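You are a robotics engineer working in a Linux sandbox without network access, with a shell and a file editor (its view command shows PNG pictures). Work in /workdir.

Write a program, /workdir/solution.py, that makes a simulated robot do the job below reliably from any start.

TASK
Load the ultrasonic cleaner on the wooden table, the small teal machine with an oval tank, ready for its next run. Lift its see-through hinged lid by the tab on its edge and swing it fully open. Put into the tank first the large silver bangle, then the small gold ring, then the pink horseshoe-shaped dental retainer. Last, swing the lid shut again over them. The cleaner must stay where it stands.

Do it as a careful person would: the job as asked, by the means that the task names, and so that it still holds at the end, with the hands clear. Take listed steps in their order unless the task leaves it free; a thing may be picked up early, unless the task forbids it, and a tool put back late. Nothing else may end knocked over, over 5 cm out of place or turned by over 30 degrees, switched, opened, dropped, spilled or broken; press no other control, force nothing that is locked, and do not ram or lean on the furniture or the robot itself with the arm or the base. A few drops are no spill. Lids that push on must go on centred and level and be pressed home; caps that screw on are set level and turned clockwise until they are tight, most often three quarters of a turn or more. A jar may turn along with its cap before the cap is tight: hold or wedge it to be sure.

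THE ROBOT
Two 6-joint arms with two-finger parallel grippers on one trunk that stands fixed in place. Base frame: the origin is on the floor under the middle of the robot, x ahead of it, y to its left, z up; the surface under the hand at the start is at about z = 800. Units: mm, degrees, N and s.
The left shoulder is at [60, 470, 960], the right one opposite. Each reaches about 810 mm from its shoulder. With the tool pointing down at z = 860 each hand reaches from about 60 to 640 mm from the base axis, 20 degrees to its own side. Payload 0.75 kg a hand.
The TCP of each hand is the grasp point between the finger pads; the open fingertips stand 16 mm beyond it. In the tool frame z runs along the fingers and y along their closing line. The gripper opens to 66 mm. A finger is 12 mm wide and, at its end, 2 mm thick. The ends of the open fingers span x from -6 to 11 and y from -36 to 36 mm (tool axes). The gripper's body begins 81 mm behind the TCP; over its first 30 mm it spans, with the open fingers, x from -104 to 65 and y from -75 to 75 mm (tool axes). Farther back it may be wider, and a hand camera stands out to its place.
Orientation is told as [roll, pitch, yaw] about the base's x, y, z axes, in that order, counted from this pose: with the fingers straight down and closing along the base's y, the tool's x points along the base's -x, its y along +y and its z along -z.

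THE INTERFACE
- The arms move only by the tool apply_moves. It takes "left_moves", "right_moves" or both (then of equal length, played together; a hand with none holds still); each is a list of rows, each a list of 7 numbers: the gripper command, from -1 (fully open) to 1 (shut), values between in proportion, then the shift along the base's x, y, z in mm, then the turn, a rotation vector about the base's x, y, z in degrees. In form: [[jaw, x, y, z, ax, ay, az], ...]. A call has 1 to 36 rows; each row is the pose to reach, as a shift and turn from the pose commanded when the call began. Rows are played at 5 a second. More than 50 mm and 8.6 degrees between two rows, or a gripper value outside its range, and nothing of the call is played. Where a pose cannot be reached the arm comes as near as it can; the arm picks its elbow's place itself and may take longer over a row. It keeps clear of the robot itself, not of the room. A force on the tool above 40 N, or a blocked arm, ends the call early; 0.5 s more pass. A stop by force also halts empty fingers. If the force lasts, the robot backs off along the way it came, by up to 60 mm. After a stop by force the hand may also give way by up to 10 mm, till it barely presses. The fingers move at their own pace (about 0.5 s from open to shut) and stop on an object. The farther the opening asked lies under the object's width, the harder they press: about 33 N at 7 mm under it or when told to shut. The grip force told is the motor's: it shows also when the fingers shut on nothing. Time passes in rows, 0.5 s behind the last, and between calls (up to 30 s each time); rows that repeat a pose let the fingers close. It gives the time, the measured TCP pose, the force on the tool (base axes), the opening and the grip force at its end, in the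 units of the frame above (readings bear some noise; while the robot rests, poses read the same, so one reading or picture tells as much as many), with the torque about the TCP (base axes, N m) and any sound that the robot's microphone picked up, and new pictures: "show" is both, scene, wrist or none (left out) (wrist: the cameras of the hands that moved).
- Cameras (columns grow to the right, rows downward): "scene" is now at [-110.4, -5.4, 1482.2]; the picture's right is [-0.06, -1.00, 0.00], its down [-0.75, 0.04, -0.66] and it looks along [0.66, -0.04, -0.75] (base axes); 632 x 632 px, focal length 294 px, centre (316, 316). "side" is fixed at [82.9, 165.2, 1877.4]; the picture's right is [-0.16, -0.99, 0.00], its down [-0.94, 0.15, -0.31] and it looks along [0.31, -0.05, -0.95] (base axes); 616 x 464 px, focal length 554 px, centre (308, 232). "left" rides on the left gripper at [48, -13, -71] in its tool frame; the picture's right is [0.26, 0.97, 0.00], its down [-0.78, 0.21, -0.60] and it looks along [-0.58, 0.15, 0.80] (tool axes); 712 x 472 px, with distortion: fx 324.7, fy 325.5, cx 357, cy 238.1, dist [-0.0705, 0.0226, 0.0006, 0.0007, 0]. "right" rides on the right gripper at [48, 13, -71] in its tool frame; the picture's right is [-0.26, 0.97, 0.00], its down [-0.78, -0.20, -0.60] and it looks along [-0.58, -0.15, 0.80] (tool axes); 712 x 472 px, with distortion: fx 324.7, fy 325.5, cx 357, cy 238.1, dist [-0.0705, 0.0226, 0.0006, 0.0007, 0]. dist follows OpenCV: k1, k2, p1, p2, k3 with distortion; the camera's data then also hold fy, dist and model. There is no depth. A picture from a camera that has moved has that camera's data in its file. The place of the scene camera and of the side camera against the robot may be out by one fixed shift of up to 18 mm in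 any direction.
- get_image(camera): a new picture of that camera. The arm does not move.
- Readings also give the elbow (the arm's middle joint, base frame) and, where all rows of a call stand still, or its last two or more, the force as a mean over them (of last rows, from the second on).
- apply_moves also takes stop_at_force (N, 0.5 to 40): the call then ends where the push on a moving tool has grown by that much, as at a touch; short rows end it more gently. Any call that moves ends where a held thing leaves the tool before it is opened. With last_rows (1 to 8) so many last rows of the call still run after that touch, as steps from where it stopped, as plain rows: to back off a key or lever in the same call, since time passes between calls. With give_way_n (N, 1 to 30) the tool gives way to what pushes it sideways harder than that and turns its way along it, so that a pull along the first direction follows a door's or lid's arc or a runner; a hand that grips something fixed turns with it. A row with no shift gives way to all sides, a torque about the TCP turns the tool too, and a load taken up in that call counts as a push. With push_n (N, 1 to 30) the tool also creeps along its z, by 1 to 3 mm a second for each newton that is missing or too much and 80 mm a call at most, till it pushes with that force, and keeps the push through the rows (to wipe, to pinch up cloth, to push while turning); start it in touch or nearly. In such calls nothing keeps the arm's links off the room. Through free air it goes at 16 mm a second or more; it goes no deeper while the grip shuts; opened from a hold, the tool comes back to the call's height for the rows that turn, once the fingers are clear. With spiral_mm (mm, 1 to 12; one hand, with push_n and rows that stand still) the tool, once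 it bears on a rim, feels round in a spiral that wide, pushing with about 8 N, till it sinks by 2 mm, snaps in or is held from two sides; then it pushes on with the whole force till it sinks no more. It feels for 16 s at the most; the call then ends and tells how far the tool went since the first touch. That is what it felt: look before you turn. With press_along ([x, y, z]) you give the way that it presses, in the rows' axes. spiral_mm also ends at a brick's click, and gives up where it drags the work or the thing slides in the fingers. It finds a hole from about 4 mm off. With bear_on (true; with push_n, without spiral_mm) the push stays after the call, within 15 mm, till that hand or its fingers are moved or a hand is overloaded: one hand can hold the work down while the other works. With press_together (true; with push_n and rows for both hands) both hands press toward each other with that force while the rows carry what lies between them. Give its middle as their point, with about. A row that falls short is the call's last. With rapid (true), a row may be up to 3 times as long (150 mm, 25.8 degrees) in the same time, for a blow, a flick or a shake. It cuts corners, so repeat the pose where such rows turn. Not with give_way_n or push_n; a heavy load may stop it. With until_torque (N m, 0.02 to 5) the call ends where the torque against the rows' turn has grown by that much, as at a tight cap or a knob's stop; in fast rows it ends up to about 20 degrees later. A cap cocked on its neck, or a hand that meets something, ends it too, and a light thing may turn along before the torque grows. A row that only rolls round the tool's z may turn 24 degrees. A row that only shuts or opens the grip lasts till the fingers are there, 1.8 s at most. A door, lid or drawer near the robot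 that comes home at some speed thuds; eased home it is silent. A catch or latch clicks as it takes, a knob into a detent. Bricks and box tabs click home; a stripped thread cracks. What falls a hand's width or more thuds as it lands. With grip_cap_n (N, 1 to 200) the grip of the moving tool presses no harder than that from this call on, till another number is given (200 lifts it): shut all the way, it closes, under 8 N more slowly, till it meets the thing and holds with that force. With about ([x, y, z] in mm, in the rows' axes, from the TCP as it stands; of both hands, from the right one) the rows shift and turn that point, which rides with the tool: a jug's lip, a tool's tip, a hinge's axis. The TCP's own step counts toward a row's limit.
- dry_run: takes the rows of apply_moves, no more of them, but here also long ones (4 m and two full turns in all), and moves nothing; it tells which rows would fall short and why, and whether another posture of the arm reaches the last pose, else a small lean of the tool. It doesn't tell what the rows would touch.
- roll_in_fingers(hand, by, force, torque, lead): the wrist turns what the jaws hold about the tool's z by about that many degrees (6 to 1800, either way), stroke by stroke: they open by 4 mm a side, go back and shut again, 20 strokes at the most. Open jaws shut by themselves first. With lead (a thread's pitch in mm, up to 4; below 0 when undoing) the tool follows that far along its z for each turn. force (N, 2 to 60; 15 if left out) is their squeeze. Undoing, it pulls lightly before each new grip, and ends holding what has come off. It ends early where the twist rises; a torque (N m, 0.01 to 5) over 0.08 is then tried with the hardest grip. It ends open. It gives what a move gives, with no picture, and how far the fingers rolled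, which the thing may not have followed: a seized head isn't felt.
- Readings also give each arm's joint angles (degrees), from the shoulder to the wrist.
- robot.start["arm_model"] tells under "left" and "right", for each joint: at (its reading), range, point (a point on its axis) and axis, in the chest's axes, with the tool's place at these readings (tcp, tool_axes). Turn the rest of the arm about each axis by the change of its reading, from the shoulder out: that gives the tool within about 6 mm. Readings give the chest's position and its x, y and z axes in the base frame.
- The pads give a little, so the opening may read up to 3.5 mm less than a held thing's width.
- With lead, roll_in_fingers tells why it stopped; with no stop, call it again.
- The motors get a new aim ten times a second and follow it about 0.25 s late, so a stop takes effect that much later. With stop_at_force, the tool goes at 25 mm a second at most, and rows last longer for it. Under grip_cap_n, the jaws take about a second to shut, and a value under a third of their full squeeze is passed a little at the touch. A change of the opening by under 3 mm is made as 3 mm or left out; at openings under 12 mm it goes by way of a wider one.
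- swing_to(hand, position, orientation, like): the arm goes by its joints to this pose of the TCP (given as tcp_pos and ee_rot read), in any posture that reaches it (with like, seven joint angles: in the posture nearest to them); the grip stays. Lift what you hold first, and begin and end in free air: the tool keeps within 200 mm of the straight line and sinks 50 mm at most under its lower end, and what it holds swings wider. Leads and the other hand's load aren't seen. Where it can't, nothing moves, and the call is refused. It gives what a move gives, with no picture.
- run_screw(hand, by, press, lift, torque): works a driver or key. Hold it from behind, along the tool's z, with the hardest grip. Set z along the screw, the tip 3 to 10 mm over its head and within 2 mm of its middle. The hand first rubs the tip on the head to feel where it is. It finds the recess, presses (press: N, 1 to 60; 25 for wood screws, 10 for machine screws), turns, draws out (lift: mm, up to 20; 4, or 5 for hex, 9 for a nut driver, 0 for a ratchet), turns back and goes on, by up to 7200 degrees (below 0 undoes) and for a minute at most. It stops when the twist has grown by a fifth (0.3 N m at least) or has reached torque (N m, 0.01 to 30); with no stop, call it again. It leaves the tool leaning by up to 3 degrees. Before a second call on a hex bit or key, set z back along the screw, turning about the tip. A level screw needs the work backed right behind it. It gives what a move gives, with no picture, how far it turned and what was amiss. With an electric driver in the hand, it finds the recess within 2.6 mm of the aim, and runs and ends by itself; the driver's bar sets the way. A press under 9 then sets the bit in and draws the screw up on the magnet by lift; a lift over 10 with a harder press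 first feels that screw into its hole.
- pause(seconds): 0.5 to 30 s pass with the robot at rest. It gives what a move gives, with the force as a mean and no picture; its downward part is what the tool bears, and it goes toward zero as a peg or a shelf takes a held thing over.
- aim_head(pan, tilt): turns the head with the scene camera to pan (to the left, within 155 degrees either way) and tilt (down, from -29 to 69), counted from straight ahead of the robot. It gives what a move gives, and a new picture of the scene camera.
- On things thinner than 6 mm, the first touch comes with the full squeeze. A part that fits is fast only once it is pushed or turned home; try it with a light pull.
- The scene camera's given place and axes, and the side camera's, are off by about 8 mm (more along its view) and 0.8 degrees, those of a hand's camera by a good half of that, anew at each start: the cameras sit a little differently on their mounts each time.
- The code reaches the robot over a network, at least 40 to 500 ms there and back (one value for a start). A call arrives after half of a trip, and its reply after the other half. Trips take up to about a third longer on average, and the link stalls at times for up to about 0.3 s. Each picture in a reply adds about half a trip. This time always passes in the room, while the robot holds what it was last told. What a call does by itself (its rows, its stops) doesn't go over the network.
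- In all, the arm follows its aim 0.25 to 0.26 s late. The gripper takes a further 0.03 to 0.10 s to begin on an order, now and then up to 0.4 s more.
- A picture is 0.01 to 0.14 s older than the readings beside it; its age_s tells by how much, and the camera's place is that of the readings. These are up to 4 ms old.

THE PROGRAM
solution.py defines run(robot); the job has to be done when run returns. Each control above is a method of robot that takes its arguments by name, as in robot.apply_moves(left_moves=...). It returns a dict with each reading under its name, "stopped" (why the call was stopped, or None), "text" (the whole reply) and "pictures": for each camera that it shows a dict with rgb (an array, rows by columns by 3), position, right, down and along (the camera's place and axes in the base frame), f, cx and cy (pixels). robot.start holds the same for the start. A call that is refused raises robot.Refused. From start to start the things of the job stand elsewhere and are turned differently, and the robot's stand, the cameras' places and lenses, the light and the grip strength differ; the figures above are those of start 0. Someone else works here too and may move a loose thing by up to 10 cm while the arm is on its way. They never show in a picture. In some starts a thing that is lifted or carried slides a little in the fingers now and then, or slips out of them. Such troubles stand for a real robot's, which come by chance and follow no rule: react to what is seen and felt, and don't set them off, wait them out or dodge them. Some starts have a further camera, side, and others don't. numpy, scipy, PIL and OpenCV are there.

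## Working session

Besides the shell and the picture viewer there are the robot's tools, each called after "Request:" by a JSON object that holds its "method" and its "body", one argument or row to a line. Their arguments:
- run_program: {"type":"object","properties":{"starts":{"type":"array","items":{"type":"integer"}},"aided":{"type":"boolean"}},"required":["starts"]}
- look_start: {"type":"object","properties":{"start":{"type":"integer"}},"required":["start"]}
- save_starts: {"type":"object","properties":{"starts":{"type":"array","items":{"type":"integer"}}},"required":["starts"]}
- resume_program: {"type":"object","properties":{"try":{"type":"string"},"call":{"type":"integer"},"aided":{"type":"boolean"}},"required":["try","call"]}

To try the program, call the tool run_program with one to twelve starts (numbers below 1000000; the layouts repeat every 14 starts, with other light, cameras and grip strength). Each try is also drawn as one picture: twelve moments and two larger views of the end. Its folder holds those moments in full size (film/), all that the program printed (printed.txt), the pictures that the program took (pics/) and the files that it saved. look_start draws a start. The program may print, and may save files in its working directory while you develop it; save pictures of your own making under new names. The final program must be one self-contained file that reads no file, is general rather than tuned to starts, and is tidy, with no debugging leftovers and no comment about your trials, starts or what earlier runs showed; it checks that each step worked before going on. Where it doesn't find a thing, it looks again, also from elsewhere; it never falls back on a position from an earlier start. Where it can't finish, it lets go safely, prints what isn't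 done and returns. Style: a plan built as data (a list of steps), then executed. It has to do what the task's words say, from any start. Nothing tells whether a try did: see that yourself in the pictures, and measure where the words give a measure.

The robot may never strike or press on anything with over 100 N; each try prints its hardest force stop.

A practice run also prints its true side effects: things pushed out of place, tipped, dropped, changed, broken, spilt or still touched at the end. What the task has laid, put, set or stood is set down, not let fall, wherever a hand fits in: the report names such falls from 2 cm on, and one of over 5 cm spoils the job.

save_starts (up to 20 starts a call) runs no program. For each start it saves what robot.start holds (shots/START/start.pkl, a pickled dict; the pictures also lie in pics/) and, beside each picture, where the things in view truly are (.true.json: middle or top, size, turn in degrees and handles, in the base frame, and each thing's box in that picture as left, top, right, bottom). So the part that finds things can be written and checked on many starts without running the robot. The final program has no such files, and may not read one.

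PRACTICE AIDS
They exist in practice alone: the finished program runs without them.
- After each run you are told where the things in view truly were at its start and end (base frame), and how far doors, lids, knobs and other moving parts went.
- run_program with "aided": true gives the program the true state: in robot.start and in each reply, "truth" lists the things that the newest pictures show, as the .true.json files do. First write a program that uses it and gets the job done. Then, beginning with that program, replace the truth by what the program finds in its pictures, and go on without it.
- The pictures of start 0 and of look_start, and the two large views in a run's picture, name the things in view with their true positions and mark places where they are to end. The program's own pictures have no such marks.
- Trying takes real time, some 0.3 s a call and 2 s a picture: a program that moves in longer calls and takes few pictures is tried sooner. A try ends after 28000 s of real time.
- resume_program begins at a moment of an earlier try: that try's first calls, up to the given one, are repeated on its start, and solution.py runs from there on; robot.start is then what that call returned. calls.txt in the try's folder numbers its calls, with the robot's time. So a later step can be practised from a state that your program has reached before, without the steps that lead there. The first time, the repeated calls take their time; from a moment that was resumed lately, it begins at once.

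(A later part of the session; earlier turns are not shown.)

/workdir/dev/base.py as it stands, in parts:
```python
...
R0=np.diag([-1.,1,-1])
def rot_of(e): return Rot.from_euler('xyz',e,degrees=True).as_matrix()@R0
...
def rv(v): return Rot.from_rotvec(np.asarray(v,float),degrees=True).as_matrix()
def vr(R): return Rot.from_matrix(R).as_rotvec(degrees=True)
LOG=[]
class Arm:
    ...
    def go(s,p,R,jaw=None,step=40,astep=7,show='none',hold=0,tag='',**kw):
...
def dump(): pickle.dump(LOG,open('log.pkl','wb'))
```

View /workdir/runs/003_start12/film.png

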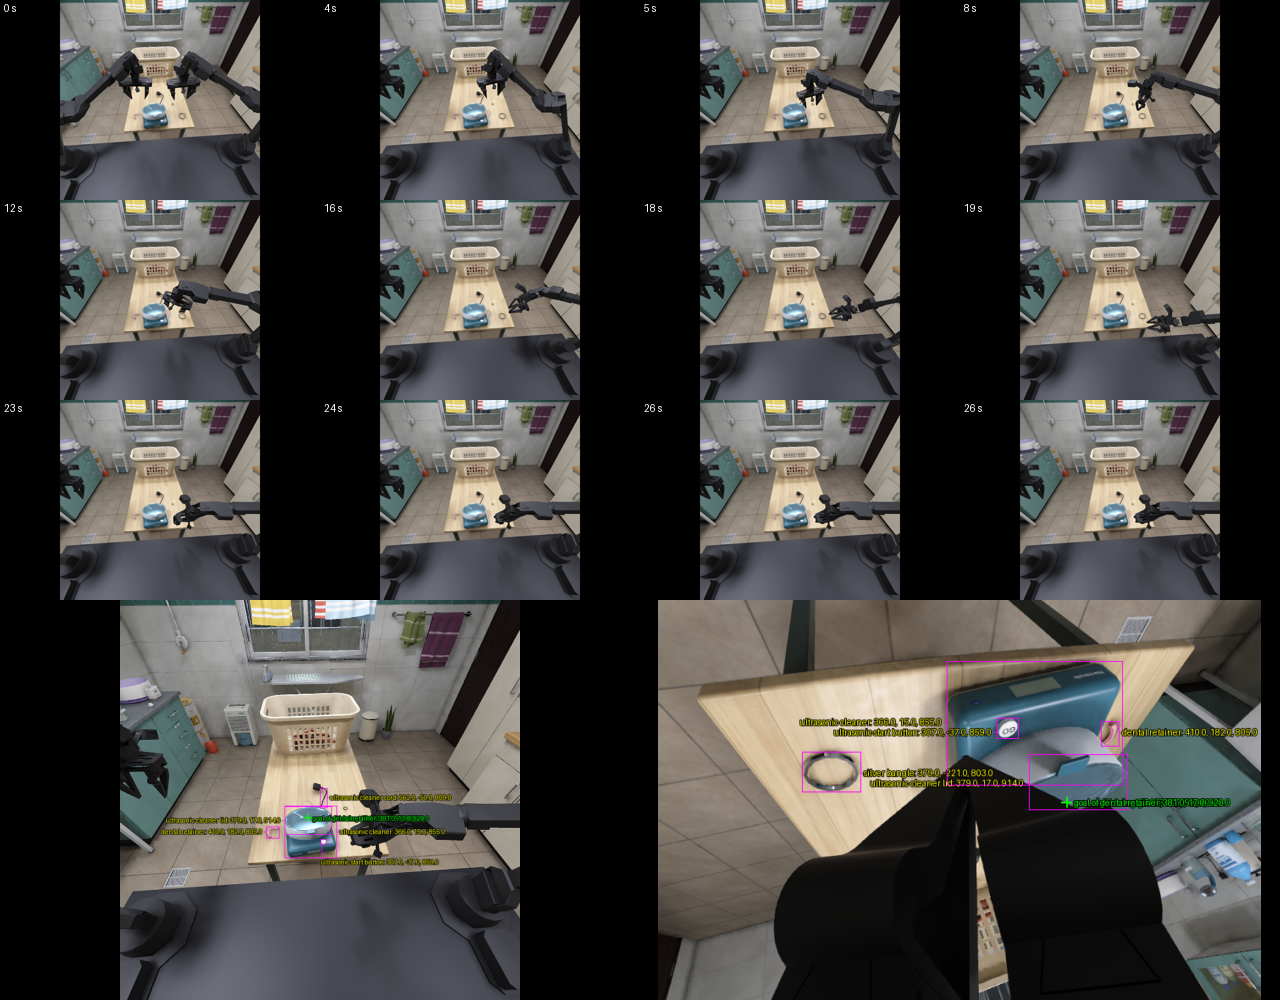

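```bash
cd /workdir; cat > dev/kin.py <<'E'
SHO={'left':np.array([60.,470,960]),'right':np.array([60.,-470,960])}
SGN={'left':-1,'right':1}
L1,L2,L3,OFF=305.9,300.0,200.0,11.3
QLO=np.array([-175,-104,2,-175,-105,-175.]);QHI=np.array([175,70,178,175,126,175.])
def Rz(a): return rv([0,0,a])
def Ry(a): return rv([0,a,0])
def Rx(a): return rv([a,0,0])
def fk(h,q):
    s=SGN[h]
    A=Rz(s*q[0]);e=SHO[h]+A@Ry(q[1]+OFF)@[0,0,L1]
    B=A@Ry(q[1]+q[2]);w=e+B@[0,0,L2]
    R=B@Rz(s*q[3])@Ry(q[4])@Rz(s*q[5])
    return w+R@[0,0,L3],R
def ik(h,p,R):
    s=SGN[h];w=np.asarray(p)-R[:,2]*L3-SHO[h]
    D=np.linalg.norm(w)
    if D>L1+L2-0.5: return None
    az=np.degrees(np.arctan2(w[1],w[0]));el=np.degrees(np.arctan2(np.hypot(w[0],w[1]),w[2]))
    a1=np.degrees(np.arccos((L1*L1+D*D-L2*L2)/(2*L1*D)));a2=np.degrees(np.arccos((L2*L2+D*D-L1*L1)/(2*L2*D)))
    q2=el-a1-OFF;q3=el+a2-q2
    M=(Rz(az)@Ry(q2+q3)).T@R
    a,b,c=Rot.from_matrix(M).as_euler('ZYZ',degrees=True)
    return np.array([s*az,q2,q3,s*a,b,s*c])
def jq(d,h): return np.array(d[h+'_joint angles'])[[0,1,3,4,5,6]]
E
cat > /tmp/a.py <<'E'
exec(open('dev/base.py').read());exec(open('dev/kin.py').read())
for d in pickle.load(open('runs/003_start12/log.pkl','rb')):
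    for h in ('left','right'):
        q=jq(d,h);p,R=fk(h,q);Rm=rot_of(d[h+'_ee_rot'])
        print(h,q,p-d[h+'_tcp_pos'],vr(R@Rm.T),ik(h,d[h+'_tcp_pos'],Rm))
E
python3 /tmp/a.py | awk 'NR<4 || /right/'
```

```text
left [ 60.3  23.3  39.1   0.1 118.3  60.3] [ 0.5 -0.2 -0.5] [ 0.1  0.  -0. ] [ 60.3  23.1  39.3   0.1 118.2  60.4]
right [ 59.6  10.7  58.4   0.  111.5  59.6] [ 0.6  0.2 -0.5] [-0.1  0.1 -0. ] [ 59.7  10.5  58.6  -0.  111.4  59.7]
left [ 11.3 -18.5  90.7   0.6 108.   11.5] [ 0.2 -0.5  0.1] [-0.   0.  -0.1] [ 11.2 -18.6  90.8   0.6 108.   11.5]
right [ 59.6  10.7  58.4   0.  111.5  59.6] [ 0.6  0.2 -0.4] [-0.   0.1 -0. ] [ 59.7  10.6  58.5  -0.1 111.5  59.7]
right [ 58.   29.8  29.    3.2 125.6  48.8] [-0.2  0.1 -0.7] [-0.1  0.1  0.1] [ 58.   29.7  29.    3.2 125.6  48.9]
right [ 57.1  21.9  60.8   2.8 103.6  46.4] [-0.3  0.1 -0.6] [-0.1  0.1  0.1] [ 57.1  21.8  60.8   2.7 103.5  46.4]
right [50.2  0.5 91.  11.4 79.6 -7. ] [ 0.6 -0.1 -0.1] [-0.1  0.  -0. ] [50.3  0.4 91.1 11.4 79.5 -6.9]
right [ 68.2   5.5  83.8 -13.7  83.9 102. ] [ 0.   0.7 -0.3] [-0.   0.   0.1] [ 68.2   5.3  83.9 -13.7  83.9 102.1]
right [ 24.1 -17.7 129.2  55.8  59.7 -58.9] [ 0.5  0.1 -0. ] [-0.1 -0.  -0. ] [ 24.1 -17.8 129.3  55.9  59.7 -58.9]
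right [   8.4    1.6  146.    87.3   74.2 -112.3] [-0.1  0.3 -0.1] [-0.  -0.   0.1] [   8.3    1.6  146.    87.3   74.2 -112.3]
right [  32.8  -16.3  162.   117.2   55.5 -113.6] [ 0.8  0.6 -0. ] [-0. -0. -0.] [  32.8  -16.5  162.2  117.2   55.5 -113.6]
right [ 71.1 -11.7 118.4 -12.2  50.   65.3] [0.2 0.6 0.1] [0. 0. 0.] [ 71.1 -11.8 118.5 -12.3  50.   65.4]
right [ 71.1 -11.5 118.2 -11.9  50.3  65.2] [ 0.2  0.2 -0.2] [-0.1  0.1  0. ] [ 71.1 -11.6 118.3 -12.   50.2  65.3]
right [ 71.1 -11.5 118.1 -12.2  50.3  65.3] [0.3 0.3 0.3] [ 0.  -0.   0.1] [ 71.1 -11.5 118.2 -12.3  50.3  65.4]
```

```bash
cd /workdir; cat > dev/e2.py <<'E'
def okq(q,m=4): return q is not None and np.all(q>QLO+m) and np.all(q<QHI-m) and q[2]>22
def path_ok(h,p0,R0_,p1,R1):
    dr=vr(R1@R0_.T)
    return all(okq(ik(h,p0+(p1-p0)*t,rv(dr*t)@R0_),1) for t in np.linspace(0.1,1,10))
def run(robot):
    L=Arm(robot,'left');Rr=Arm(robot,'right')
    LOG.append(dict(robot.start,tag='start'))
    T={t['name']:t for t in robot.start['truth']}
    lid=T['ultrasonic cleaner lid'];c=np.array(lid['centre']);hd=np.array(lid['handles'][0])
    L.go([250,420,1120],R0);Rr.go([250,-420,1120],R0)
    def view(A,tgt,dist,yaw,pitch,spin=0,jaw=-1,tag='',show='wrist'):
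        s=SGN[A.h]
        camp=np.array([48,13*s,-71.])
        R=Rz(yaw*s)@Ry(-pitch)@Rz(spin*s)@R0
        look=np.array([-0.33,-0.1*s,0.93]);look/=np.linalg.norm(look)
        p=tgt-R@(camp+look*dist)
        if not path_ok(A.h,A.cp,A.cR,p,R):
            print('skip',tag,p,ik(A.h,p,R));return
        return A.go(p,R,jaw=jaw,show=show,hold=2,tag=tag)
    for A in (Rr,L):
        view(A,c,260,50,20,tag='v0',show='both')
        view(A,c,200,50,10,tag='v1')
        view(A,c,220,50,15,60,tag='v2')
        view(A,c,220,50,15,-50,tag='v3')
        view(A,c,200,50,35,tag='v4')
        view(A,c+[0,0,-20],250,80,55,tag='v5')
        view(A,hd,190,80,60,tag='v6')
        view(A,hd,190,20,50,tag='v6b')
        view(A,hd,150,45,10,tag='v7')
        for j in (0,0.5,1):view(A,hd,150,45,10,jaw=j,tag='v8')
        view(A,c,260,50,20,tag='v0')
        p=A.cp.copy();R=A.cR.copy()
        for ax in range(3):
            e=np.eye(3)[ax]
            for k in (3,6,9,12,9,6,3,0,-3,-6,0):
                A.go(p+e*k,R,tag=f'step{ax}')
        A.go([250,-420*SGN[A.h],1120],R0)
    dump()
E
cat dev/base.py dev/kin.py dev/e2.py > solution.py
```

```text
(no output)
```

Request:
{"method": "run_program", "body": {
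  "starts": [12],
  "aided": true
}}

```text
start 12: the program ran to its end; ended at 118 s after 95 calls; force stops 0; side effects: none; picture: runs/004_start12/film.png
truly, at the start (base frame, mm): ultrasonic cleaner lid middle [379.0, 17.0, 914.0], turned to -0.0 degrees (shut 0.0, open 100.0); silver bangle middle [379.0, -221.0, 803.0], turned 179.0 degrees; ultrasonic cleaner middle [366.0, 15.0, 855.0], turned -84.0 degrees; gold ring middle [523.0, -162.0, 802.0], turned -33.0 degrees; dental retainer middle [410.0, 182.0, 805.0], turned -34.0 degrees; ultrasonic start button middle [307.0, -37.0, 859.0], slid to -0.0 (shut 0.0, open 4.0)
truly, at the end (base frame, mm): ultrasonic cleaner lid middle [379.0, 17.0, 914.0], turned to -0.0 degrees (shut 0.0, open 100.0); silver bangle middle [379.0, -221.0, 803.0], turned 179.0 degrees; ultrasonic cleaner middle [366.0, 15.0, 855.0], turned -84.0 degrees; gold ring middle [523.0, -162.0, 802.0], turned -33.0 degrees; dental retainer middle [410.0, 182.0, 805.0], turned -34.0 degrees
truly, parts that move: ultrasonic cleaner lid turns from 0 (shut) to 100 (open) degrees: -0 at the start, -0 to -0 on the way, -0 at the end; ultrasonic start button slides from 0 (shut) to 4 (open) mm: -0 at the start, -0 to -0 on the way, -0 at the end
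ne t 101.7
step1 left cmd [ 307.6   87.5 1063.2] [  0. -20. -50.] err [-34.   70.2 -22.3] [-38.7 -24.1 -16.3] F [-1.8, 6.4, -2.2] w 65.7 None t 102.5
step1 left cmd [ 307.6   84.5 1063.2] [  0. -20. -50.] err [-35.5  70.5 -21. ] [-38.7 -24.4 -16.4] F [-3.7, 8.6, -1.9] w 65.7 None t 103.3
step1 left cmd [ 307.6   81.5 1063.2] [  0. -20. -50.] err [-36.   71.7 -19.6] [-38.9 -24.6 -16.4] F [-6.1, 11.3, -3.1] w 65.7 None t 104.2
step1 left cmd [ 307.6   78.5 1063.2] [  0. -20. -50.] err [-36.3  71.5 -19.7] [-38.9 -24.5 -16.4] F [-5.0, 10.7, -1.0] w 65.7 None t 105.0
step1 left cmd [ 307.6   75.5 1063.2] [  0. -20. -50.] err [-35.7  71.9 -19.9] [-38.8 -24.5 -16.4] F [-6.0, 11.5, -1.8] w 65.7 None t 105.7
step1 left cmd [ 307.6   81.5 1063.2] [  0. -20. -50.] err [-34.   67.3 -20.4] [-38.5 -24.5 -16.4] F [3.1, -8.7, 0.3] w 65.7 None t 106.6
step2 left cmd [ 307.6   81.5 1066.2] [  0. -20. -50.] err [-34.4  68.5 -25.1] [-38.2 -24.1 -16.3] F [-1.5, -2.5, -4.1] w 65.7 None t 107.4
step2 left cmd [ 307.6   81.5 1069.2] [  0. -20. -50.] err [-34.2  69.1 -29.1] [-37.9 -23.7 -16.2] F [-1.0, -0.4, -6.6] w 65.7 None t 108.2
step2 left cmd [ 307.6   81.5 1072.2] [  0. -20. -50.] err [-33.6  68.7 -30.3] [-37.7 -23.6 -16.2] F [-0.4, -3.5, -6.7] w 65.7 None t 109.1
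step2 left cmd [ 307.6   81.5 1075.2] [  0. -20. -50.] err [-34.2  69.2 -30.4] [-37.7 -23.6 -16.2] F [-1.3, -4.0, -6.8] w 65.7 None t 109.9
step2 left cmd [ 307.6   81.5 1072.2] [  0. -20. -50.] err [-33.1  68.8 -25.7] [-38.1 -24.  -16.3] F [1.6, -5.0, -1.5] w 65.7 None t 110.9
step2 left cmd [ 307.6   81.5 1069.2] [  0. -20. -50.] err [-32.7  68.1 -20.7] [-38.5 -24.4 -16.4] F [2.7, -6.0, 1.6] w 65.7 None t 111.7
step2 left cmd [ 307.6   81.5 1066.2] [  0. -20. -50.] err [-32.6  68.  -17.5] [-38.9 -24.9 -16.4] F [5.2, -3.7, 3.9] w 65.7 None t 112.5
step2 left cmd [ 307.6   81.5 1063.2] [  0. -20. -50.] err [-32.9  68.5 -15.5] [-39.1 -25.2 -16.4] F [2.0, -1.0, 4.7] w 65.7 None t 113.3
step2 left cmd [ 307.6   81.5 1060.2] [  0. -20. -50.] err [-33.2  68.2 -12.7] [-39.3 -25.3 -16.4] F [1.8, 1.2, 5.3] w 65.7 None t 114.1
step2 left cmd [ 307.6   81.5 1057.2] [  0. -20. -50.] err [-33.5  69.  -13. ] [-39.2 -25.3 -16.4] F [0.7, -1.7, 5.1] w 65.7 None t 114.9
step2 left cmd [ 307.6   81.5 1063.2] [  0. -20. -50.] err [-35.   69.9 -22.6] [-38.5 -24.3 -16.3] F [-3.9, 6.2, -3.2] w 65.7 None t 115.8
 left cmd [ 250.  420. 1120.] [0. 0. 0.] err [-33.   64.6 -14.1] [-11.6 -46.2 -13.6] F [0.0, -7.3, -10.2] w 65.7 None t 118.2
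```

```bash
cd /workdir; cut -c1-200 runs/004_start12/printed.txt | sed 's/None//; s/ w 6[0-9.]*//' | head -75
```

```text
 left cmd [ 250.  420. 1120.] [0. 0. 0.] err [ 0.1 -0.8  7. ] [-0.5  0.1 -0.2] F [9.8, -3.9, 7.0]  t 2.4
 right cmd [ 250. -420. 1120.] [0. 0. 0.] err [4.6 3.1 8.7] [0.5 0.3 0.1] F [8.1, 2.3, 7.0]  t 4.7
v0 right cmd [ 307.6  -47.5 1063.2] [  0. -20.  50.] err [-1.6 -5.  -0.7] [0.  1.  0.2] F [-1.1, -1.9, 1.6]  t 7.7
v1 right cmd [ 348.8   -7.9 1025.5] [ -0. -10.  50.] err [-3.5 -3.3 -1.4] [0.4 0.6 0. ] F [-13.2, -20.7, -8.8]  t 9.3
v2 right cmd [ 356.9  -36.1 1039.3] [-13.1  -7.4 110.9] err [ -0.6  -0.7 -15.8] [-2.3  2.5  0.2] F [-0.3, 1.1, -7.2]  t 12.2
v3 right cmd [ 331.5   -0.4 1042.3] [11.6 -9.6 -1. ] err [-2.4 -3.4 -0.5] [0.1 0.1 0.3] F [-9.7, -19.4, -8.5]  t 16.5
v4 right cmd [320.8 -41.2 998.8] [ -0. -35.  50.] err [ -1.8  -0.1 -12.5] [-1.2  1.5  0.3] F [7.2, 14.8, 0.6]  t 19.1
v5 right cmd [ 340.2 -132.6  958.9] [  0. -55.  80.] err [-0.6 -1.3  4.7] [0.1 0.7 0.8] F [1.5, 2.8, 4.2]  t 21.4
v6 right cmd [289.5 -88.8 955.4] [  0. -60.  80.] err [-1.6 -1.4  0.8] [-0.   0.9  0.9] F [5.8, 1.9, 1.7]  t 22.9
skip v6b [224.6 -16.6 972.2] [ 87.1  14.5 102.1 -58.   56.3  98.3]
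v7 right cmd [301.6   0.6 983.3] [  0. -10.  45.] err [-0.3 -4.6  0.5] [0.1 0.8 0.2] F [-9.9, -19.0, -5.7]  t 25.7
v8 right cmd [301.6   0.6 983.3] [  0. -10.  45.] err [-0.3 -4.5  0.4] [0.1 0.8 0.2] F [-2.5, -5.2, 0.0] w 33.1  t 27.2
v8 right cmd [301.6   0.6 983.3] [  0. -10.  45.] err [-0.3 -4.4  0.4] [0.1 0.8 0.2] F [-2.4, -6.2, 0.6] w 16.9  t 28.6
v8 right cmd [301.6   0.6 983.3] [  0. -10.  45.] err [-0.4 -4.3  0.3] [0.1 0.8 0.2] F [-2.4, -5.8, 0.8] w 0.0  t 30.1
v0 right cmd [ 307.6  -47.5 1063.2] [  0. -20.  50.] err [  1.   -0.6 -14.3] [-1.2  1.7  0.3] F [8.7, 17.0, 5.7]  t 31.8
step0 right cmd [ 310.6  -47.5 1063.2] [  0. -20.  50.] err [ -0.1  -1.9 -14.1] [-1.2  1.7  0.3] F [2.3, 5.8, -2.2]  t 32.6
step0 right cmd [ 313.6  -47.5 1063.2] [  0. -20.  50.] err [ -1.8  -1.9 -12.4] [-1.   1.7  0.3] F [-2.9, -4.5, -9.0]  t 33.4
step0 right cmd [ 316.6  -47.5 1063.2] [  0. -20.  50.] err [-2.1 -2.  -8.9] [-0.7  1.4  0.4] F [-4.3, -6.4, -8.2]  t 34.2
step0 right cmd [ 319.6  -47.5 1063.2] [  0. -20.  50.] err [-2.7 -2.2 -6.1] [-0.4  1.3  0.5] F [-4.7, -8.8, -8.3]  t 35.0
step0 right cmd [ 316.6  -47.5 1063.2] [  0. -20.  50.] err [ 0.4 -2.2 -5.8] [-0.3  1.1  0.4] F [0.2, -1.0, -1.9]  t 35.8
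step0 right cmd [ 313.6  -47.5 1063.2] [  0. -20.  50.] err [ 0.8 -0.6 -5.5] [-0.4  1.1  0.5] F [5.0, 8.2, 2.4]  t 36.6
step0 right cmd [ 310.6  -47.5 1063.2] [  0. -20.  50.] err [ 1.5  0.2 -6.4] [-0.6  1.2  0.4] F [6.4, 12.0, 5.1]  t 37.4
step0 right cmd [ 307.6  -47.5 1063.2] [  0. -20.  50.] err [  0.8  -0.2 -10.2] [-1.   1.5  0.5] F [9.3, 15.0, 5.2]  t 38.3
step0 right cmd [ 304.6  -47.5 1063.2] [  0. -20.  50.] err [  1.3  -0.2 -12. ] [-1.2  1.6  0.5] F [10.6, 16.9, 6.4]  t 39.1
step0 right cmd [ 301.6  -47.5 1063.2] [  0. -20.  50.] err [  0.7  -0.5 -12.6] [-1.3  1.6  0.4] F [10.3, 17.2, 6.5]  t 39.9
step0 right cmd [ 307.6  -47.5 1063.2] [  0. -20.  50.] err [ -2.9  -1.5 -11.5] [-1.2  1.5  0.4] F [-2.2, -3.1, -7.7]  t 40.7
step1 right cmd [ 307.6  -44.5 1063.2] [  0. -20.  50.] err [-1.5 -2.3 -6.2] [-0.5  1.1  0.5] F [-4.1, -8.4, -8.9]  t 41.5
step1 right cmd [ 307.6  -41.5 1063.2] [  0. -20.  50.] err [-1.3 -3.2 -0.8] [0.  0.8 0.5] F [-6.3, -13.9, -8.4]  t 42.3
step1 right cmd [ 307.6  -38.5 1063.2] [  0. -20.  50.] err [-0.9 -3.7 -0.1] [0.1 0.8 0.5] F [-7.1, -15.3, -8.0]  t 43.1
step1 right cmd [ 307.6  -35.5 1063.2] [  0. -20.  50.] err [-0.6 -3.5 -0.5] [0.2 0.8 0.6] F [-7.1, -15.5, -8.0]  t 44.0
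step1 right cmd [ 307.6  -38.5 1063.2] [  0. -20.  50.] err [-0.9 -1.1 -2. ] [-0.   0.9  0.5] F [3.5, 6.9, 5.1]  t 44.8
step1 right cmd [ 307.6  -41.5 1063.2] [  0. -20.  50.] err [-0.9 -0.4 -6.2] [-0.6  1.2  0.4] F [4.8, 12.0, 6.2]  t 45.6
step1 right cmd [ 307.6  -44.5 1063.2] [  0. -20.  50.] err [-0.1  0.9 -9.6] [-1.   1.3  0.4] F [7.5, 13.8, 6.0]  t 46.4
step1 right cmd [ 307.6  -47.5 1063.2] [  0. -20.  50.] err [ -0.2   1.5 -12.7] [-1.4  1.5  0.4] F [8.9, 19.2, 5.5]  t 47.2
step1 right cmd [ 307.6  -50.5 1063.2] [  0. -20.  50.] err [ -0.4   1.6 -12.1] [-1.4  1.5  0.4] F [8.1, 16.9, 5.9]  t 48.0
step1 right cmd [ 307.6  -53.5 1063.2] [  0. -20.  50.] err [ -0.5   1.5 -11.7] [-1.4  1.5  0.4] F [7.7, 16.5, 6.8]  t 48.8
step1 right cmd [ 307.6  -47.5 1063.2] [  0. -20.  50.] err [-0.7 -3.3 -9.7] [-1.1  1.4  0.4] F [-2.0, -4.9, -7.1]  t 49.6
step2 right cmd [ 307.6  -47.5 1066.2] [  0. -20.  50.] err [-0.4 -2.4 -8. ] [-0.7  1.2  0.5] F [-4.0, -7.3, -6.6]  t 50.4
step2 right cmd [ 307.6  -47.5 1069.2] [  0. -20.  50.] err [-0.5 -2.  -6.8] [-0.6  1.1  0.5] F [-4.9, -8.8, -8.5]  t 51.2
step2 right cmd [ 307.6  -47.5 1072.2] [  0. -20.  50.] err [-0.5 -2.2 -7.1] [-0.6  1.1  0.4] F [-4.4, -8.1, -8.7]  t 52.0
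step2 right cmd [ 307.6  -47.5 1075.2] [  0. -20.  50.] err [-0.2 -1.7 -5.2] [-0.4  1.1  0.4] F [-5.9, -10.5, -7.9]  t 52.9
step2 right cmd [ 307.6  -47.5 1072.2] [  0. -20.  50.] err [-0.2 -1.6 -2. ] [-0.3  1.   0.4] F [5.7, 7.8, 5.9]  t 53.7
step2 right cmd [ 307.6  -47.5 1069.2] [  0. -20.  50.] err [-0.1 -1.2 -2.3] [-0.3  1.   0.4] F [5.7, 9.2, 5.8]  t 54.5
step2 right cmd [ 307.6  -47.5 1066.2] [  0. -20.  50.] err [-0.3 -1.  -2.7] [-0.3  1.   0.5] F [4.4, 9.6, 7.1]  t 55.4
step2 right cmd [ 307.6  -47.5 1063.2] [  0. -20.  50.] err [-0.4 -1.3 -3.8] [-0.4  1.1  0.5] F [5.7, 9.3, 6.3]  t 56.2
step2 right cmd [ 307.6  -47.5 1060.2] [  0. -20.  50.] err [-0.8 -1.5 -5.5] [-0.6  1.1  0.6] F [6.3, 10.8, 5.8]  t 57.0
step2 right cmd [ 307.6  -47.5 1057.2] [  0. -20.  50.] err [-1.  -2.  -5.7] [-0.7  1.2  0.6] F [6.4, 11.0, 6.5]  t 57.8
step2 right cmd [ 307.6  -47.5 1063.2] [  0. -20.  50.] err [-1.3 -2.2 -8.4] [-0.7  1.2  0.5] F [-3.4, -7.3, -7.8]  t 58.6
 right cmd [ 250. -420. 1120.] [0. 0. 0.] err [3.6 1.3 3.5] [ 0.7 -0.1  0.1] F [7.7, 3.1, 7.0]  t 61.3
v0 left cmd [ 307.6   81.5 1063.2] [  0. -20. -50.] err [0.4 6.3 1.7] [-0.1  1.2  0.2] F [-8.5, 13.4, -5.7]  t 64.1
v1 left cmd [ 348.8   41.9 1025.5] [  0. -10. -50.] err [-3.6  3.4  2.5] [-0.4  0.7 -0.4] F [-12.9, 18.4, -9.3]  t 65.6
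v2 left cmd [ 356.9   70.1 1039.3] [  13.1   -7.4 -110.9] err [ -0.8  -0.1 -14. ] [ 1.8  2.7 -0. ] F [13.2, -20.0, 5.7]  t 68.5
v3 left cmd [ 331.5   34.4 1042.3] [-11.6  -9.6   1. ] err [-1.5  4.7  1.7] [-0.2 -0.2  0.1] F [-8.1, 15.1, -7.1]  t 72.7
v4 left cmd [320.8  75.2 998.8] [  0. -35. -50.] err [-3.   1.7 -9.3] [ 1.2  1.5 -0.4] F [7.6, -15.0, 1.0]  t 75.4
v5 left cmd [340.2 166.6 958.9] [ -0. -55. -80.] err [0.5 3.8 7.3] [-0.4  0.  -0.7] F [0.3, -2.7, 5.2]  t 77.6
v6 left cmd [289.5 106.8 955.4] [ -0. -60. -80.] err [-2.7  4.9  6.8] [-0.6  0.5 -0.9] F [3.0, 0.1, 4.5]  t 79.1
v6b left cmd [224.6  34.6 972.2] [ -0. -50. -20.] err [ 41.3  56.5 -21.9] [ -4.7  -2.8 -41.3] F [3.6, 0.2, -11.2]  t 80.7
v7 left cmd [301.6  17.4 983.3] [  0. -10. -45.] err [-36.7  72.1 -32. ] [-37.1 -25.1 -15.1] F [1.4, 3.0, -9.4]  t 81.8
v8 left cmd [301.6  17.4 983.3] [  0. -10. -45.] err [-36.9  71.7 -31.5] [-37.2 -25.  -15.3] F [1.3, -0.6, -6.1] w 33.1  t 83.3
v8 left cmd [301.6  17.4 983.3] [  0. -10. -45.] err [-36.9  71.6 -31.3] [-37.2 -24.9 -15.3] F [2.1, -0.9, -5.9] w 16.0  t 84.8
v8 left cmd [301.6  17.4 983.3] [  0. -10. -45.] err [-35.3  72.  -30.4] [-37.3 -25.2 -15.4] F [2.7, -2.3, -3.2] w 0.0  t 86.3
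v0 left cmd [ 307.6   81.5 1063.2] [  0. -20. -50.] err [-31.3  67.5 -23.5] [-38.2 -24.4 -16.5] F [7.6, -11.9, 1.9]  t 87.9
step0 left cmd [ 310.6   81.5 1063.2] [  0. -20. -50.] err [-33.   69.  -23.8] [-38.3 -24.3 -16.3] F [-1.7, -2.3, -3.6]  t 88.8
step0 left cmd [ 313.6   81.5 1063.2] [  0. -20. -50.] err [-35.5  69.3 -23.4] [-38.4 -24.2 -16.3] F [-5.7, 0.5, -3.3]  t 89.6
step0 left cmd [ 316.6   81.5 1063.2] [  0. -20. -50.] err [-35.7  70.  -20.7] [-38.8 -24.5 -16.3] F [-9.4, 5.6, -3.3]  t 90.4
step0 left cmd [ 319.6   81.5 1063.2] [  0. -20. -50.] err [-35.8  70.3 -19.6] [-38.8 -24.6 -16.2] F [-10.0, 6.3, -2.8]  t 91.4
step0 left cmd [ 316.6   81.5 1063.2] [  0. -20. -50.] err [-34.1  69.3 -19.7] [-38.8 -24.5 -16.4] F [-2.4, 6.8, -2.9]  t 92.3
step0 left cmd [ 313.6   81.5 1063.2] [  0. -20. -50.] err [-32.2  68.5 -19.9] [-38.7 -24.4 -16.4] F [4.7, -0.6, 0.2]  t 93.2
step0 left cmd [ 310.6   81.5 1063.2] [  0. -20. -50.] err [-30.8  67.5 -20.7] [-38.6 -24.3 -16.5] F [10.5, -6.1, 0.5]  t 94.0
step0 left cmd [ 307.6   81.5 1063.2] [  0. -20. -50.] err [-29.9  66.3 -22. ] [-38.4 -24.2 -16.5] F [11.7, -8.0, 0.6]  t 94.8
step0 left cmd [ 304.6   81.5 1063.2] [  0. -20. -50.] err [-30.1  67.6 -23.2] [-38.3 -24.1 -16.5] F [11.4, -7.6, 1.6]  t 95.6
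step0 left cmd [ 301.6   81.5 1063.2] [  0. -20. -50.] err [-29.6  66.6 -23.7] [-38.4 -24.  -16.4] F [11.4, -7.9, 1.8]  t 96.4
step0 left cmd [ 307.6   81.5 1063.2] [  0. -20. -50.] err [-33.2  68.8 -23.6] [-38.4 -24.1 -16.1] F [-1.1, -4.1, -2.4]  t 97.2
step1 left cmd [ 307.6   84.5 1063.2] [  0. -20. -50.] err [-31.7  67.5 -24. ] [-38.2 -24.1 -16.3] F [6.2, -10.7, -1.2]  t 98.2
step1 left cmd [ 307.6   87.5 1063.2] [  0. -20. -50.] err [-32.2  65.9 -22.3] [-38.4 -24.2 -16.3] F [7.0, -12.6, -0.3]  t 99.2
```

```bash
cd /workdir; cat > /tmp/a.py <<'E'
exec(open('dev/base.py').read());exec(open('dev/kin.py').read())
np.set_printoptions(precision=2,suppress=True,linewidth=200)
LG=pickle.load(open('runs/004_start12/log.pkl','rb'))
prev=None
for i,d in enumerate(LG[1:]):
    h=d['hand']
    if d['tag']=='v6b': print(d['text'][-600:])
    if h=='right' and i<36:
        q=jq(d,h);qc=ik(h,*d['cmd'])
        if qc is not None and prev is not None: print(i+1,d['tag'],'dq',q-prev,'err',q-qc)
        prev=q
from PIL import Image
W=Image.new('RGB',(712*3,472*3));k=0
for d in LG[1:]:
    if d['hand']=='right' and 'right' in d['pictures'] and k<9 and d['tag']!='v8':
        W.paste(Image.fromarray(d['pictures']['right']['rgb']),((k%3)*712,(k//3)*472));k+=1
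W.save('v/z.png')
E
python3 /tmp/a.py; ls runs/004_start12/pics | grep png | tr '\n' ' '
```

```text
3 v0 dq [ 45.9  39.6 -26.8  -3.5 -32.2  -3.7] err [-0.58 -0.64  1.02  1.09  0.13 -0.72]
4 v1 dq [ -2.2  20.  -25.3   2.1  14.6  -2.6] err [-0.14 -1.33  2.7   0.68 -1.28 -0.05]
5 v2 dq [ -2.5  -5.7   9.8   0.   -5.9 -62.7] err [-0.33  2.39 -1.14  0.84  2.07 -0.62]
6 v3 dq [  5.1   1.   -4.7  -1.9   0.6 115. ] err [-0.01 -1.08  1.96  0.16 -0.85 -0.3 ]
7 v4 dq [  0.  -17.6  42.2  -5.9 -42.3 -44.8] err [-0.25  1.34  0.01  1.57  0.28 -1.25]
8 v5 dq [ -26.6   -7.7   26.5   86.9   -2.  -122. ] err [-0.57 -0.3  -0.75 -2.13  1.6   1.99]
9 v6 dq [ 11.7   0.    5.4  23.   -7.  -15.6] err [-0.46 -0.01 -0.29 -2.76  1.13  2.62]
10 v7 dq [  17.4   26.3  -65.3 -103.6   47.1  140.3] err [-0.55 -0.65  1.12  1.02 -0.13 -0.88]
11 v8 dq [ 0.   0.  -0.1  0.   0.   0. ] err [-0.55 -0.65  1.02  1.02 -0.13 -0.88]
12 v8 dq [0. 0. 0. 0. 0. 0.] err [-0.55 -0.65  1.02  1.02 -0.13 -0.88]
13 v8 dq [0. 0. 0. 0. 0. 0.] err [-0.55 -0.65  1.02  1.02 -0.13 -0.88]
14 v0 dq [ -3.  -14.4  11.   -0.4  -5.1  -7.9] err [-0.68  1.26  0.52  1.29  0.13 -1.02]
15 step0 dq [-0.2  0.   0.   0.1 -0.1 -0.3] err [-0.52  0.96  0.94  1.26 -0.07 -0.94]
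16 step0 dq [-0.2  0.  -0.2  0.1  0.  -0.3] err [-0.37  0.65  1.18  1.23 -0.18 -0.86]
17 step0 dq [-0.3  0.  -0.6  0.1  0.2 -0.3] err [-0.32  0.34  1.02  1.21 -0.08 -0.79]
18 step0 dq [-0.4  0.  -0.5  0.1  0.2 -0.4] err [-0.37  0.03  0.97  1.18  0.   -0.82]
19 step0 dq [ 0.1  0.  -0.1 -0.1  0.   0. ] err [-0.62  0.34  0.42  1.21  0.12 -1.19]
20 step0 dq [ 0.4  0.   0.  -0.2  0.   0.5] err [-0.57  0.65 -0.02  1.13  0.22 -1.06]
21 step0 dq [ 0.3  0.   0.2 -0.1  0.   0.3] err [-0.62  0.96 -0.26  1.16  0.33 -1.14]
22 step0 dq [ 0.4  0.   0.6 -0.1  0.   0.4] err [-0.58  1.26 -0.08  1.19  0.43 -1.12]
23 step0 dq [ 0.3 -0.1  0.4 -0.1  0.   0.3] err [-0.63  1.46 -0.1   1.21  0.52 -1.2 ]
24 step0 dq [ 0.5 -0.4  0.6 -0.2 -0.2  0.5] err [-0.49  1.36  0.09  1.14  0.42 -1.09]
25 step0 dq [-0.4  0.  -0.1  0.   0.  -0.3] err [-0.18  0.76  0.82  0.89  0.23 -0.62]
26 step1 dq [ 0.   0.  -0.8  0.   0.1  0. ] err [-0.37  0.22  0.79  0.95  0.09 -0.81]
27 step1 dq [ 0.1  0.  -0.9  0.   0.2  0. ] err [-0.46 -0.34  0.68  1.01  0.04 -0.99]
28 step1 dq [ 0.1  0.3 -0.7  0.   0.2  0.1] err [-0.55 -0.59  0.78  1.07 -0.01 -1.07]
29 step1 dq [ 0.2  0.7 -0.8  0.   0.2  0.1] err [-0.54 -0.46  0.79  1.13 -0.07 -1.15]
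30 step1 dq [0.  0.  0.2 0.  0.  0. ] err [-0.35  0.11  0.18  1.07  0.19 -0.97]
31 step1 dq [-0.2  0.   0.7  0.  -0.1  0. ] err [-0.36  0.66  0.08  1.01  0.34 -0.79]
32 step1 dq [-0.1  0.   0.6  0.  -0.1 -0.2] err [-0.27  1.22 -0.11  0.95  0.49 -0.81]
33 step1 dq [-0.2 -0.1  0.6  0.  -0.2 -0.1] err [-0.28  1.66 -0.28  0.89  0.53 -0.72]
34 step1 dq [-0.1 -0.6  0.8  0.1 -0.2 -0.2] err [-0.18  1.61 -0.25  0.92  0.56 -0.73]
35 step1 dq [-0.2 -0.6  0.7  0.  -0.1 -0.2] err [-0.18  1.55 -0.3   0.86  0.69 -0.74]
36 step1 dq [ 0.1  0.  -0.3  0.   0.   0.1] err [-0.48  0.46  0.92  0.99  0.23 -1.02]
s far as the arm can: row 4 (row 4: the arm can't take that pose from this posture; short by 12.0 mm and 7.0 degrees)
right_tcp_pos: [251.7, -421.3, 1122.8]
right_ee_rot: [0.7, 0.2, -0.2]
right_wrist_force: [3.8, 1.1, 1.0]
right_ft_torque: [0.02, -0.13, -0.06]
right_grip_width: 65.7
right_gripper_force: 0.2
right_joint angles: [13.5, -29.0, 0.0, 105.3, 0.8, 103.8, 13.9]
right_elbow: [-31.1, -492.1, 1251.1]
left joints allow a turn about the tool's z of: [10.0, -340.0]
chest position: [0.0, -0.1, 960.0]
chest axes: [[1.0, 0.0, 0.0], [0.0, 1.0, 0.0], [0.0, 0.0, 1.0]]
head pan, tilt: [-3.4, 44.8]
000_left.png 000_right.png 000_scene.png 000_side.png 003_right.png 003_scene.png 004_right.png 005_right.png 006_right.png 008_right.png 009_right.png 010_right.png 012_right.png 013_right.png 014_right.png 016_right.png 017_right.png 057_left.png 057_scene.png 058_left.png 059_left.png 060_left.png 062_left.png 063_left.png 064_left.png 066_left.png 067_left.png 068_left.png 069_left.png 071_left.png 072_left.png 
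```

View /workdir/v/z.png

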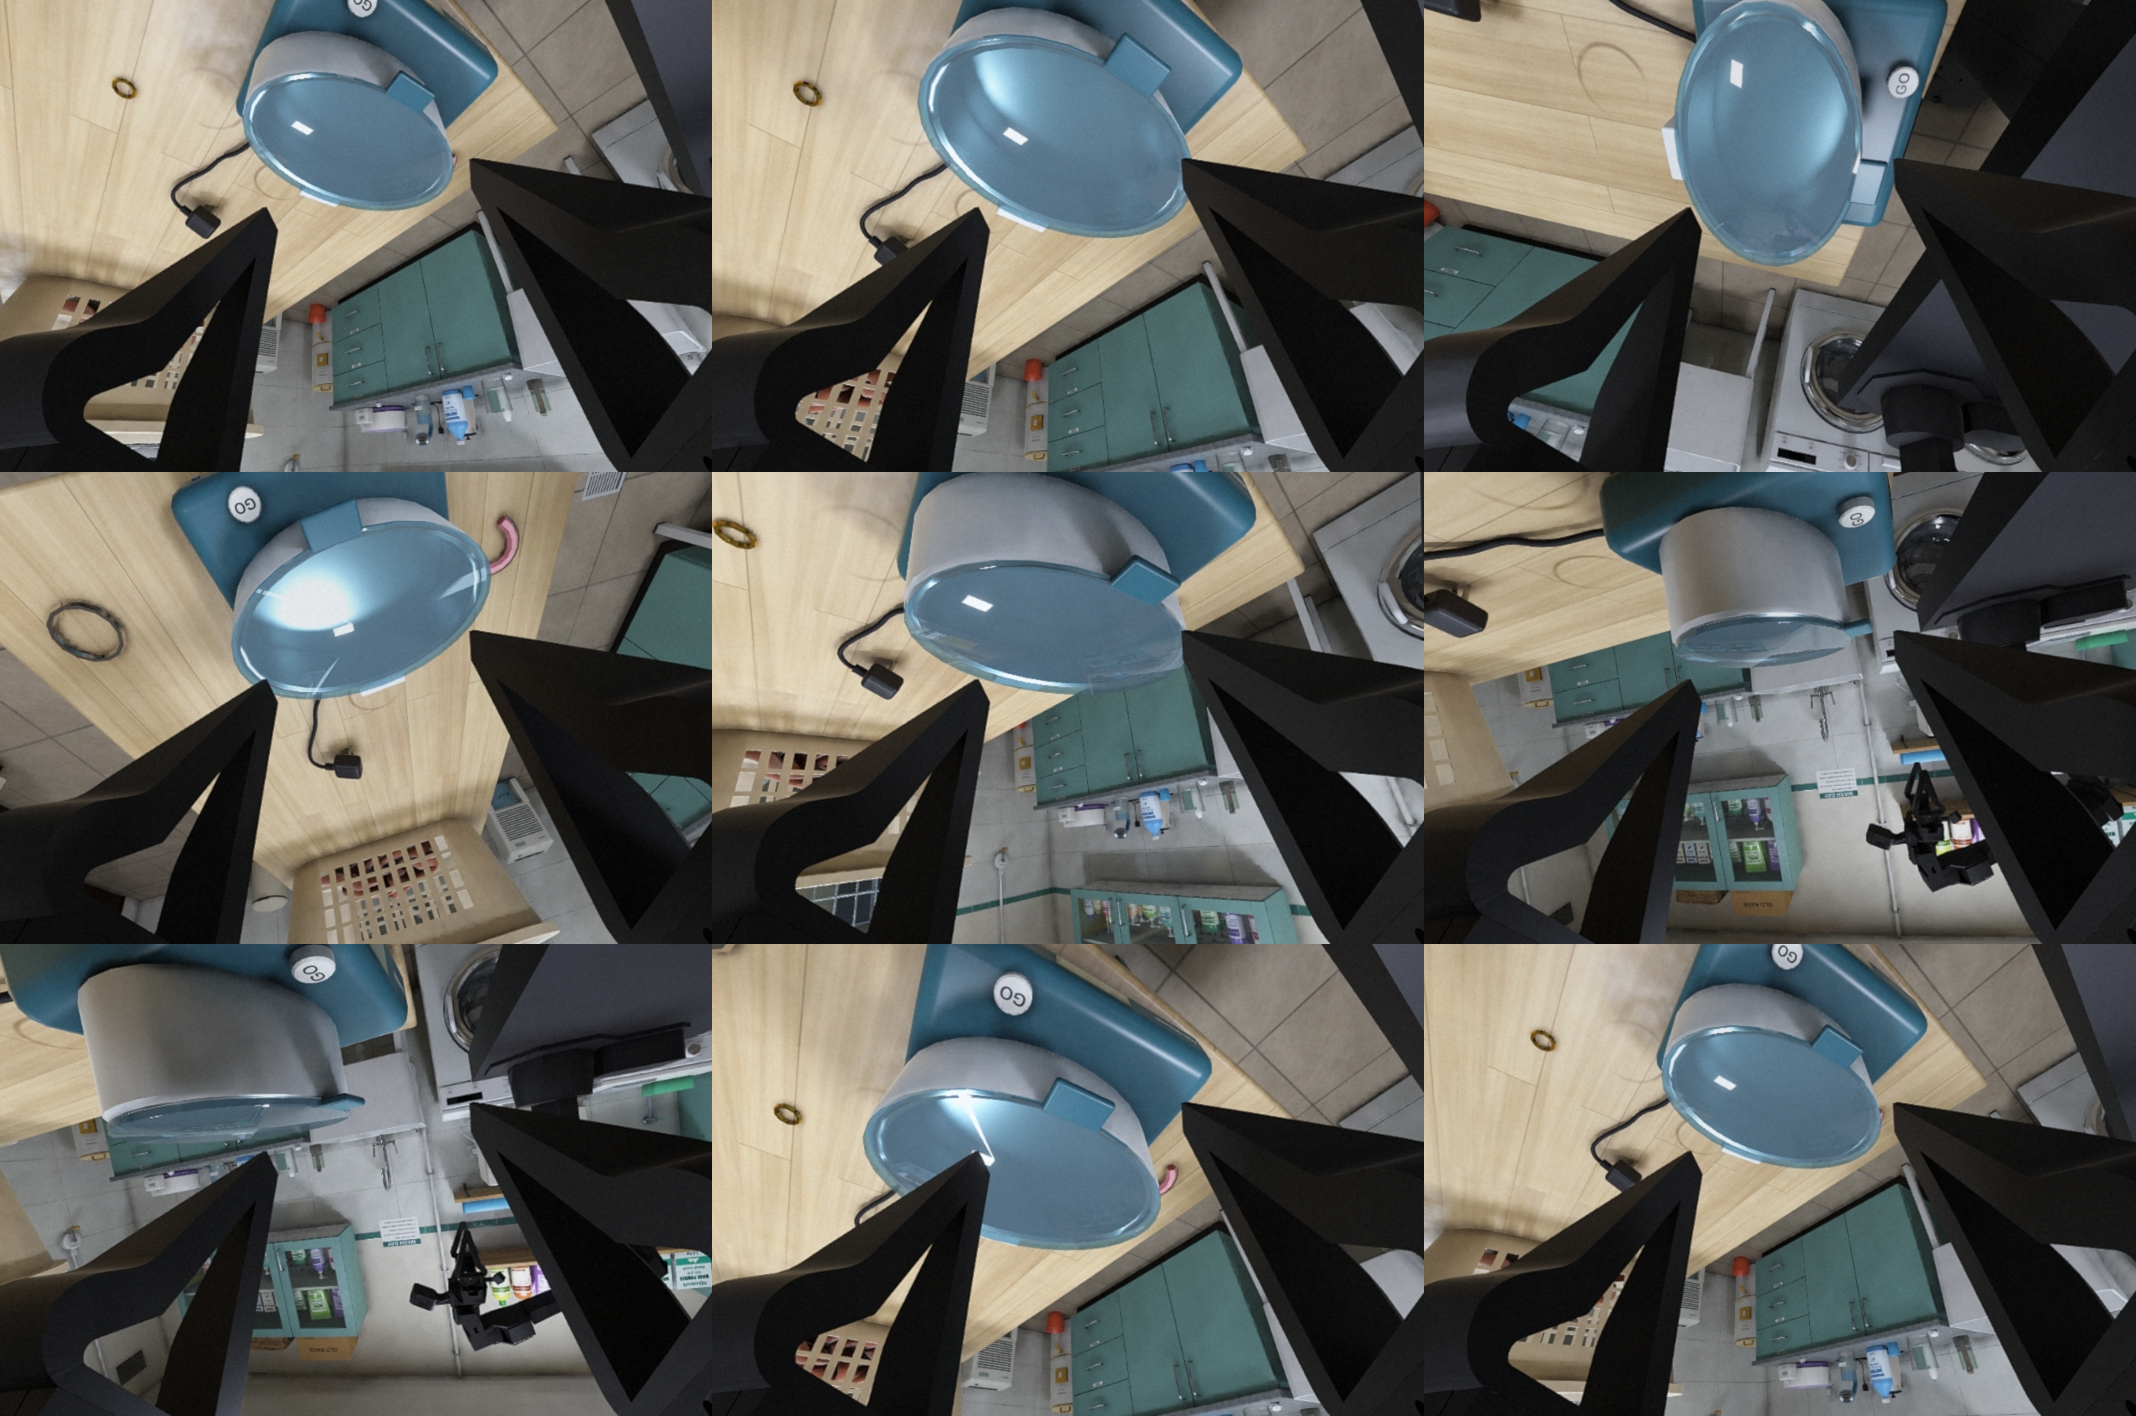

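```bash
cd /workdir; python3 -c "
from PIL import Image
W=Image.new('RGB',(2000,1500))
def put(f,box,xy,s): 
    im=Image.open('runs/004_start12/pics/'+f).crop(box);W.paste(im.resize((int(im.width*s),int(im.height*s)),Image.BICUBIC),xy)
put('009_right.png',(160,0,490,215),(0,0),3)
put('010_right.png',(60,0,400,210),(1000,0),3)
put('005_right.png',(220,0,540,280),(0,650),3)
put('004_right.png',(200,0,533,280),(1000,650),3)
W.save('v/z.png')
"
```

```text
(no output)
```

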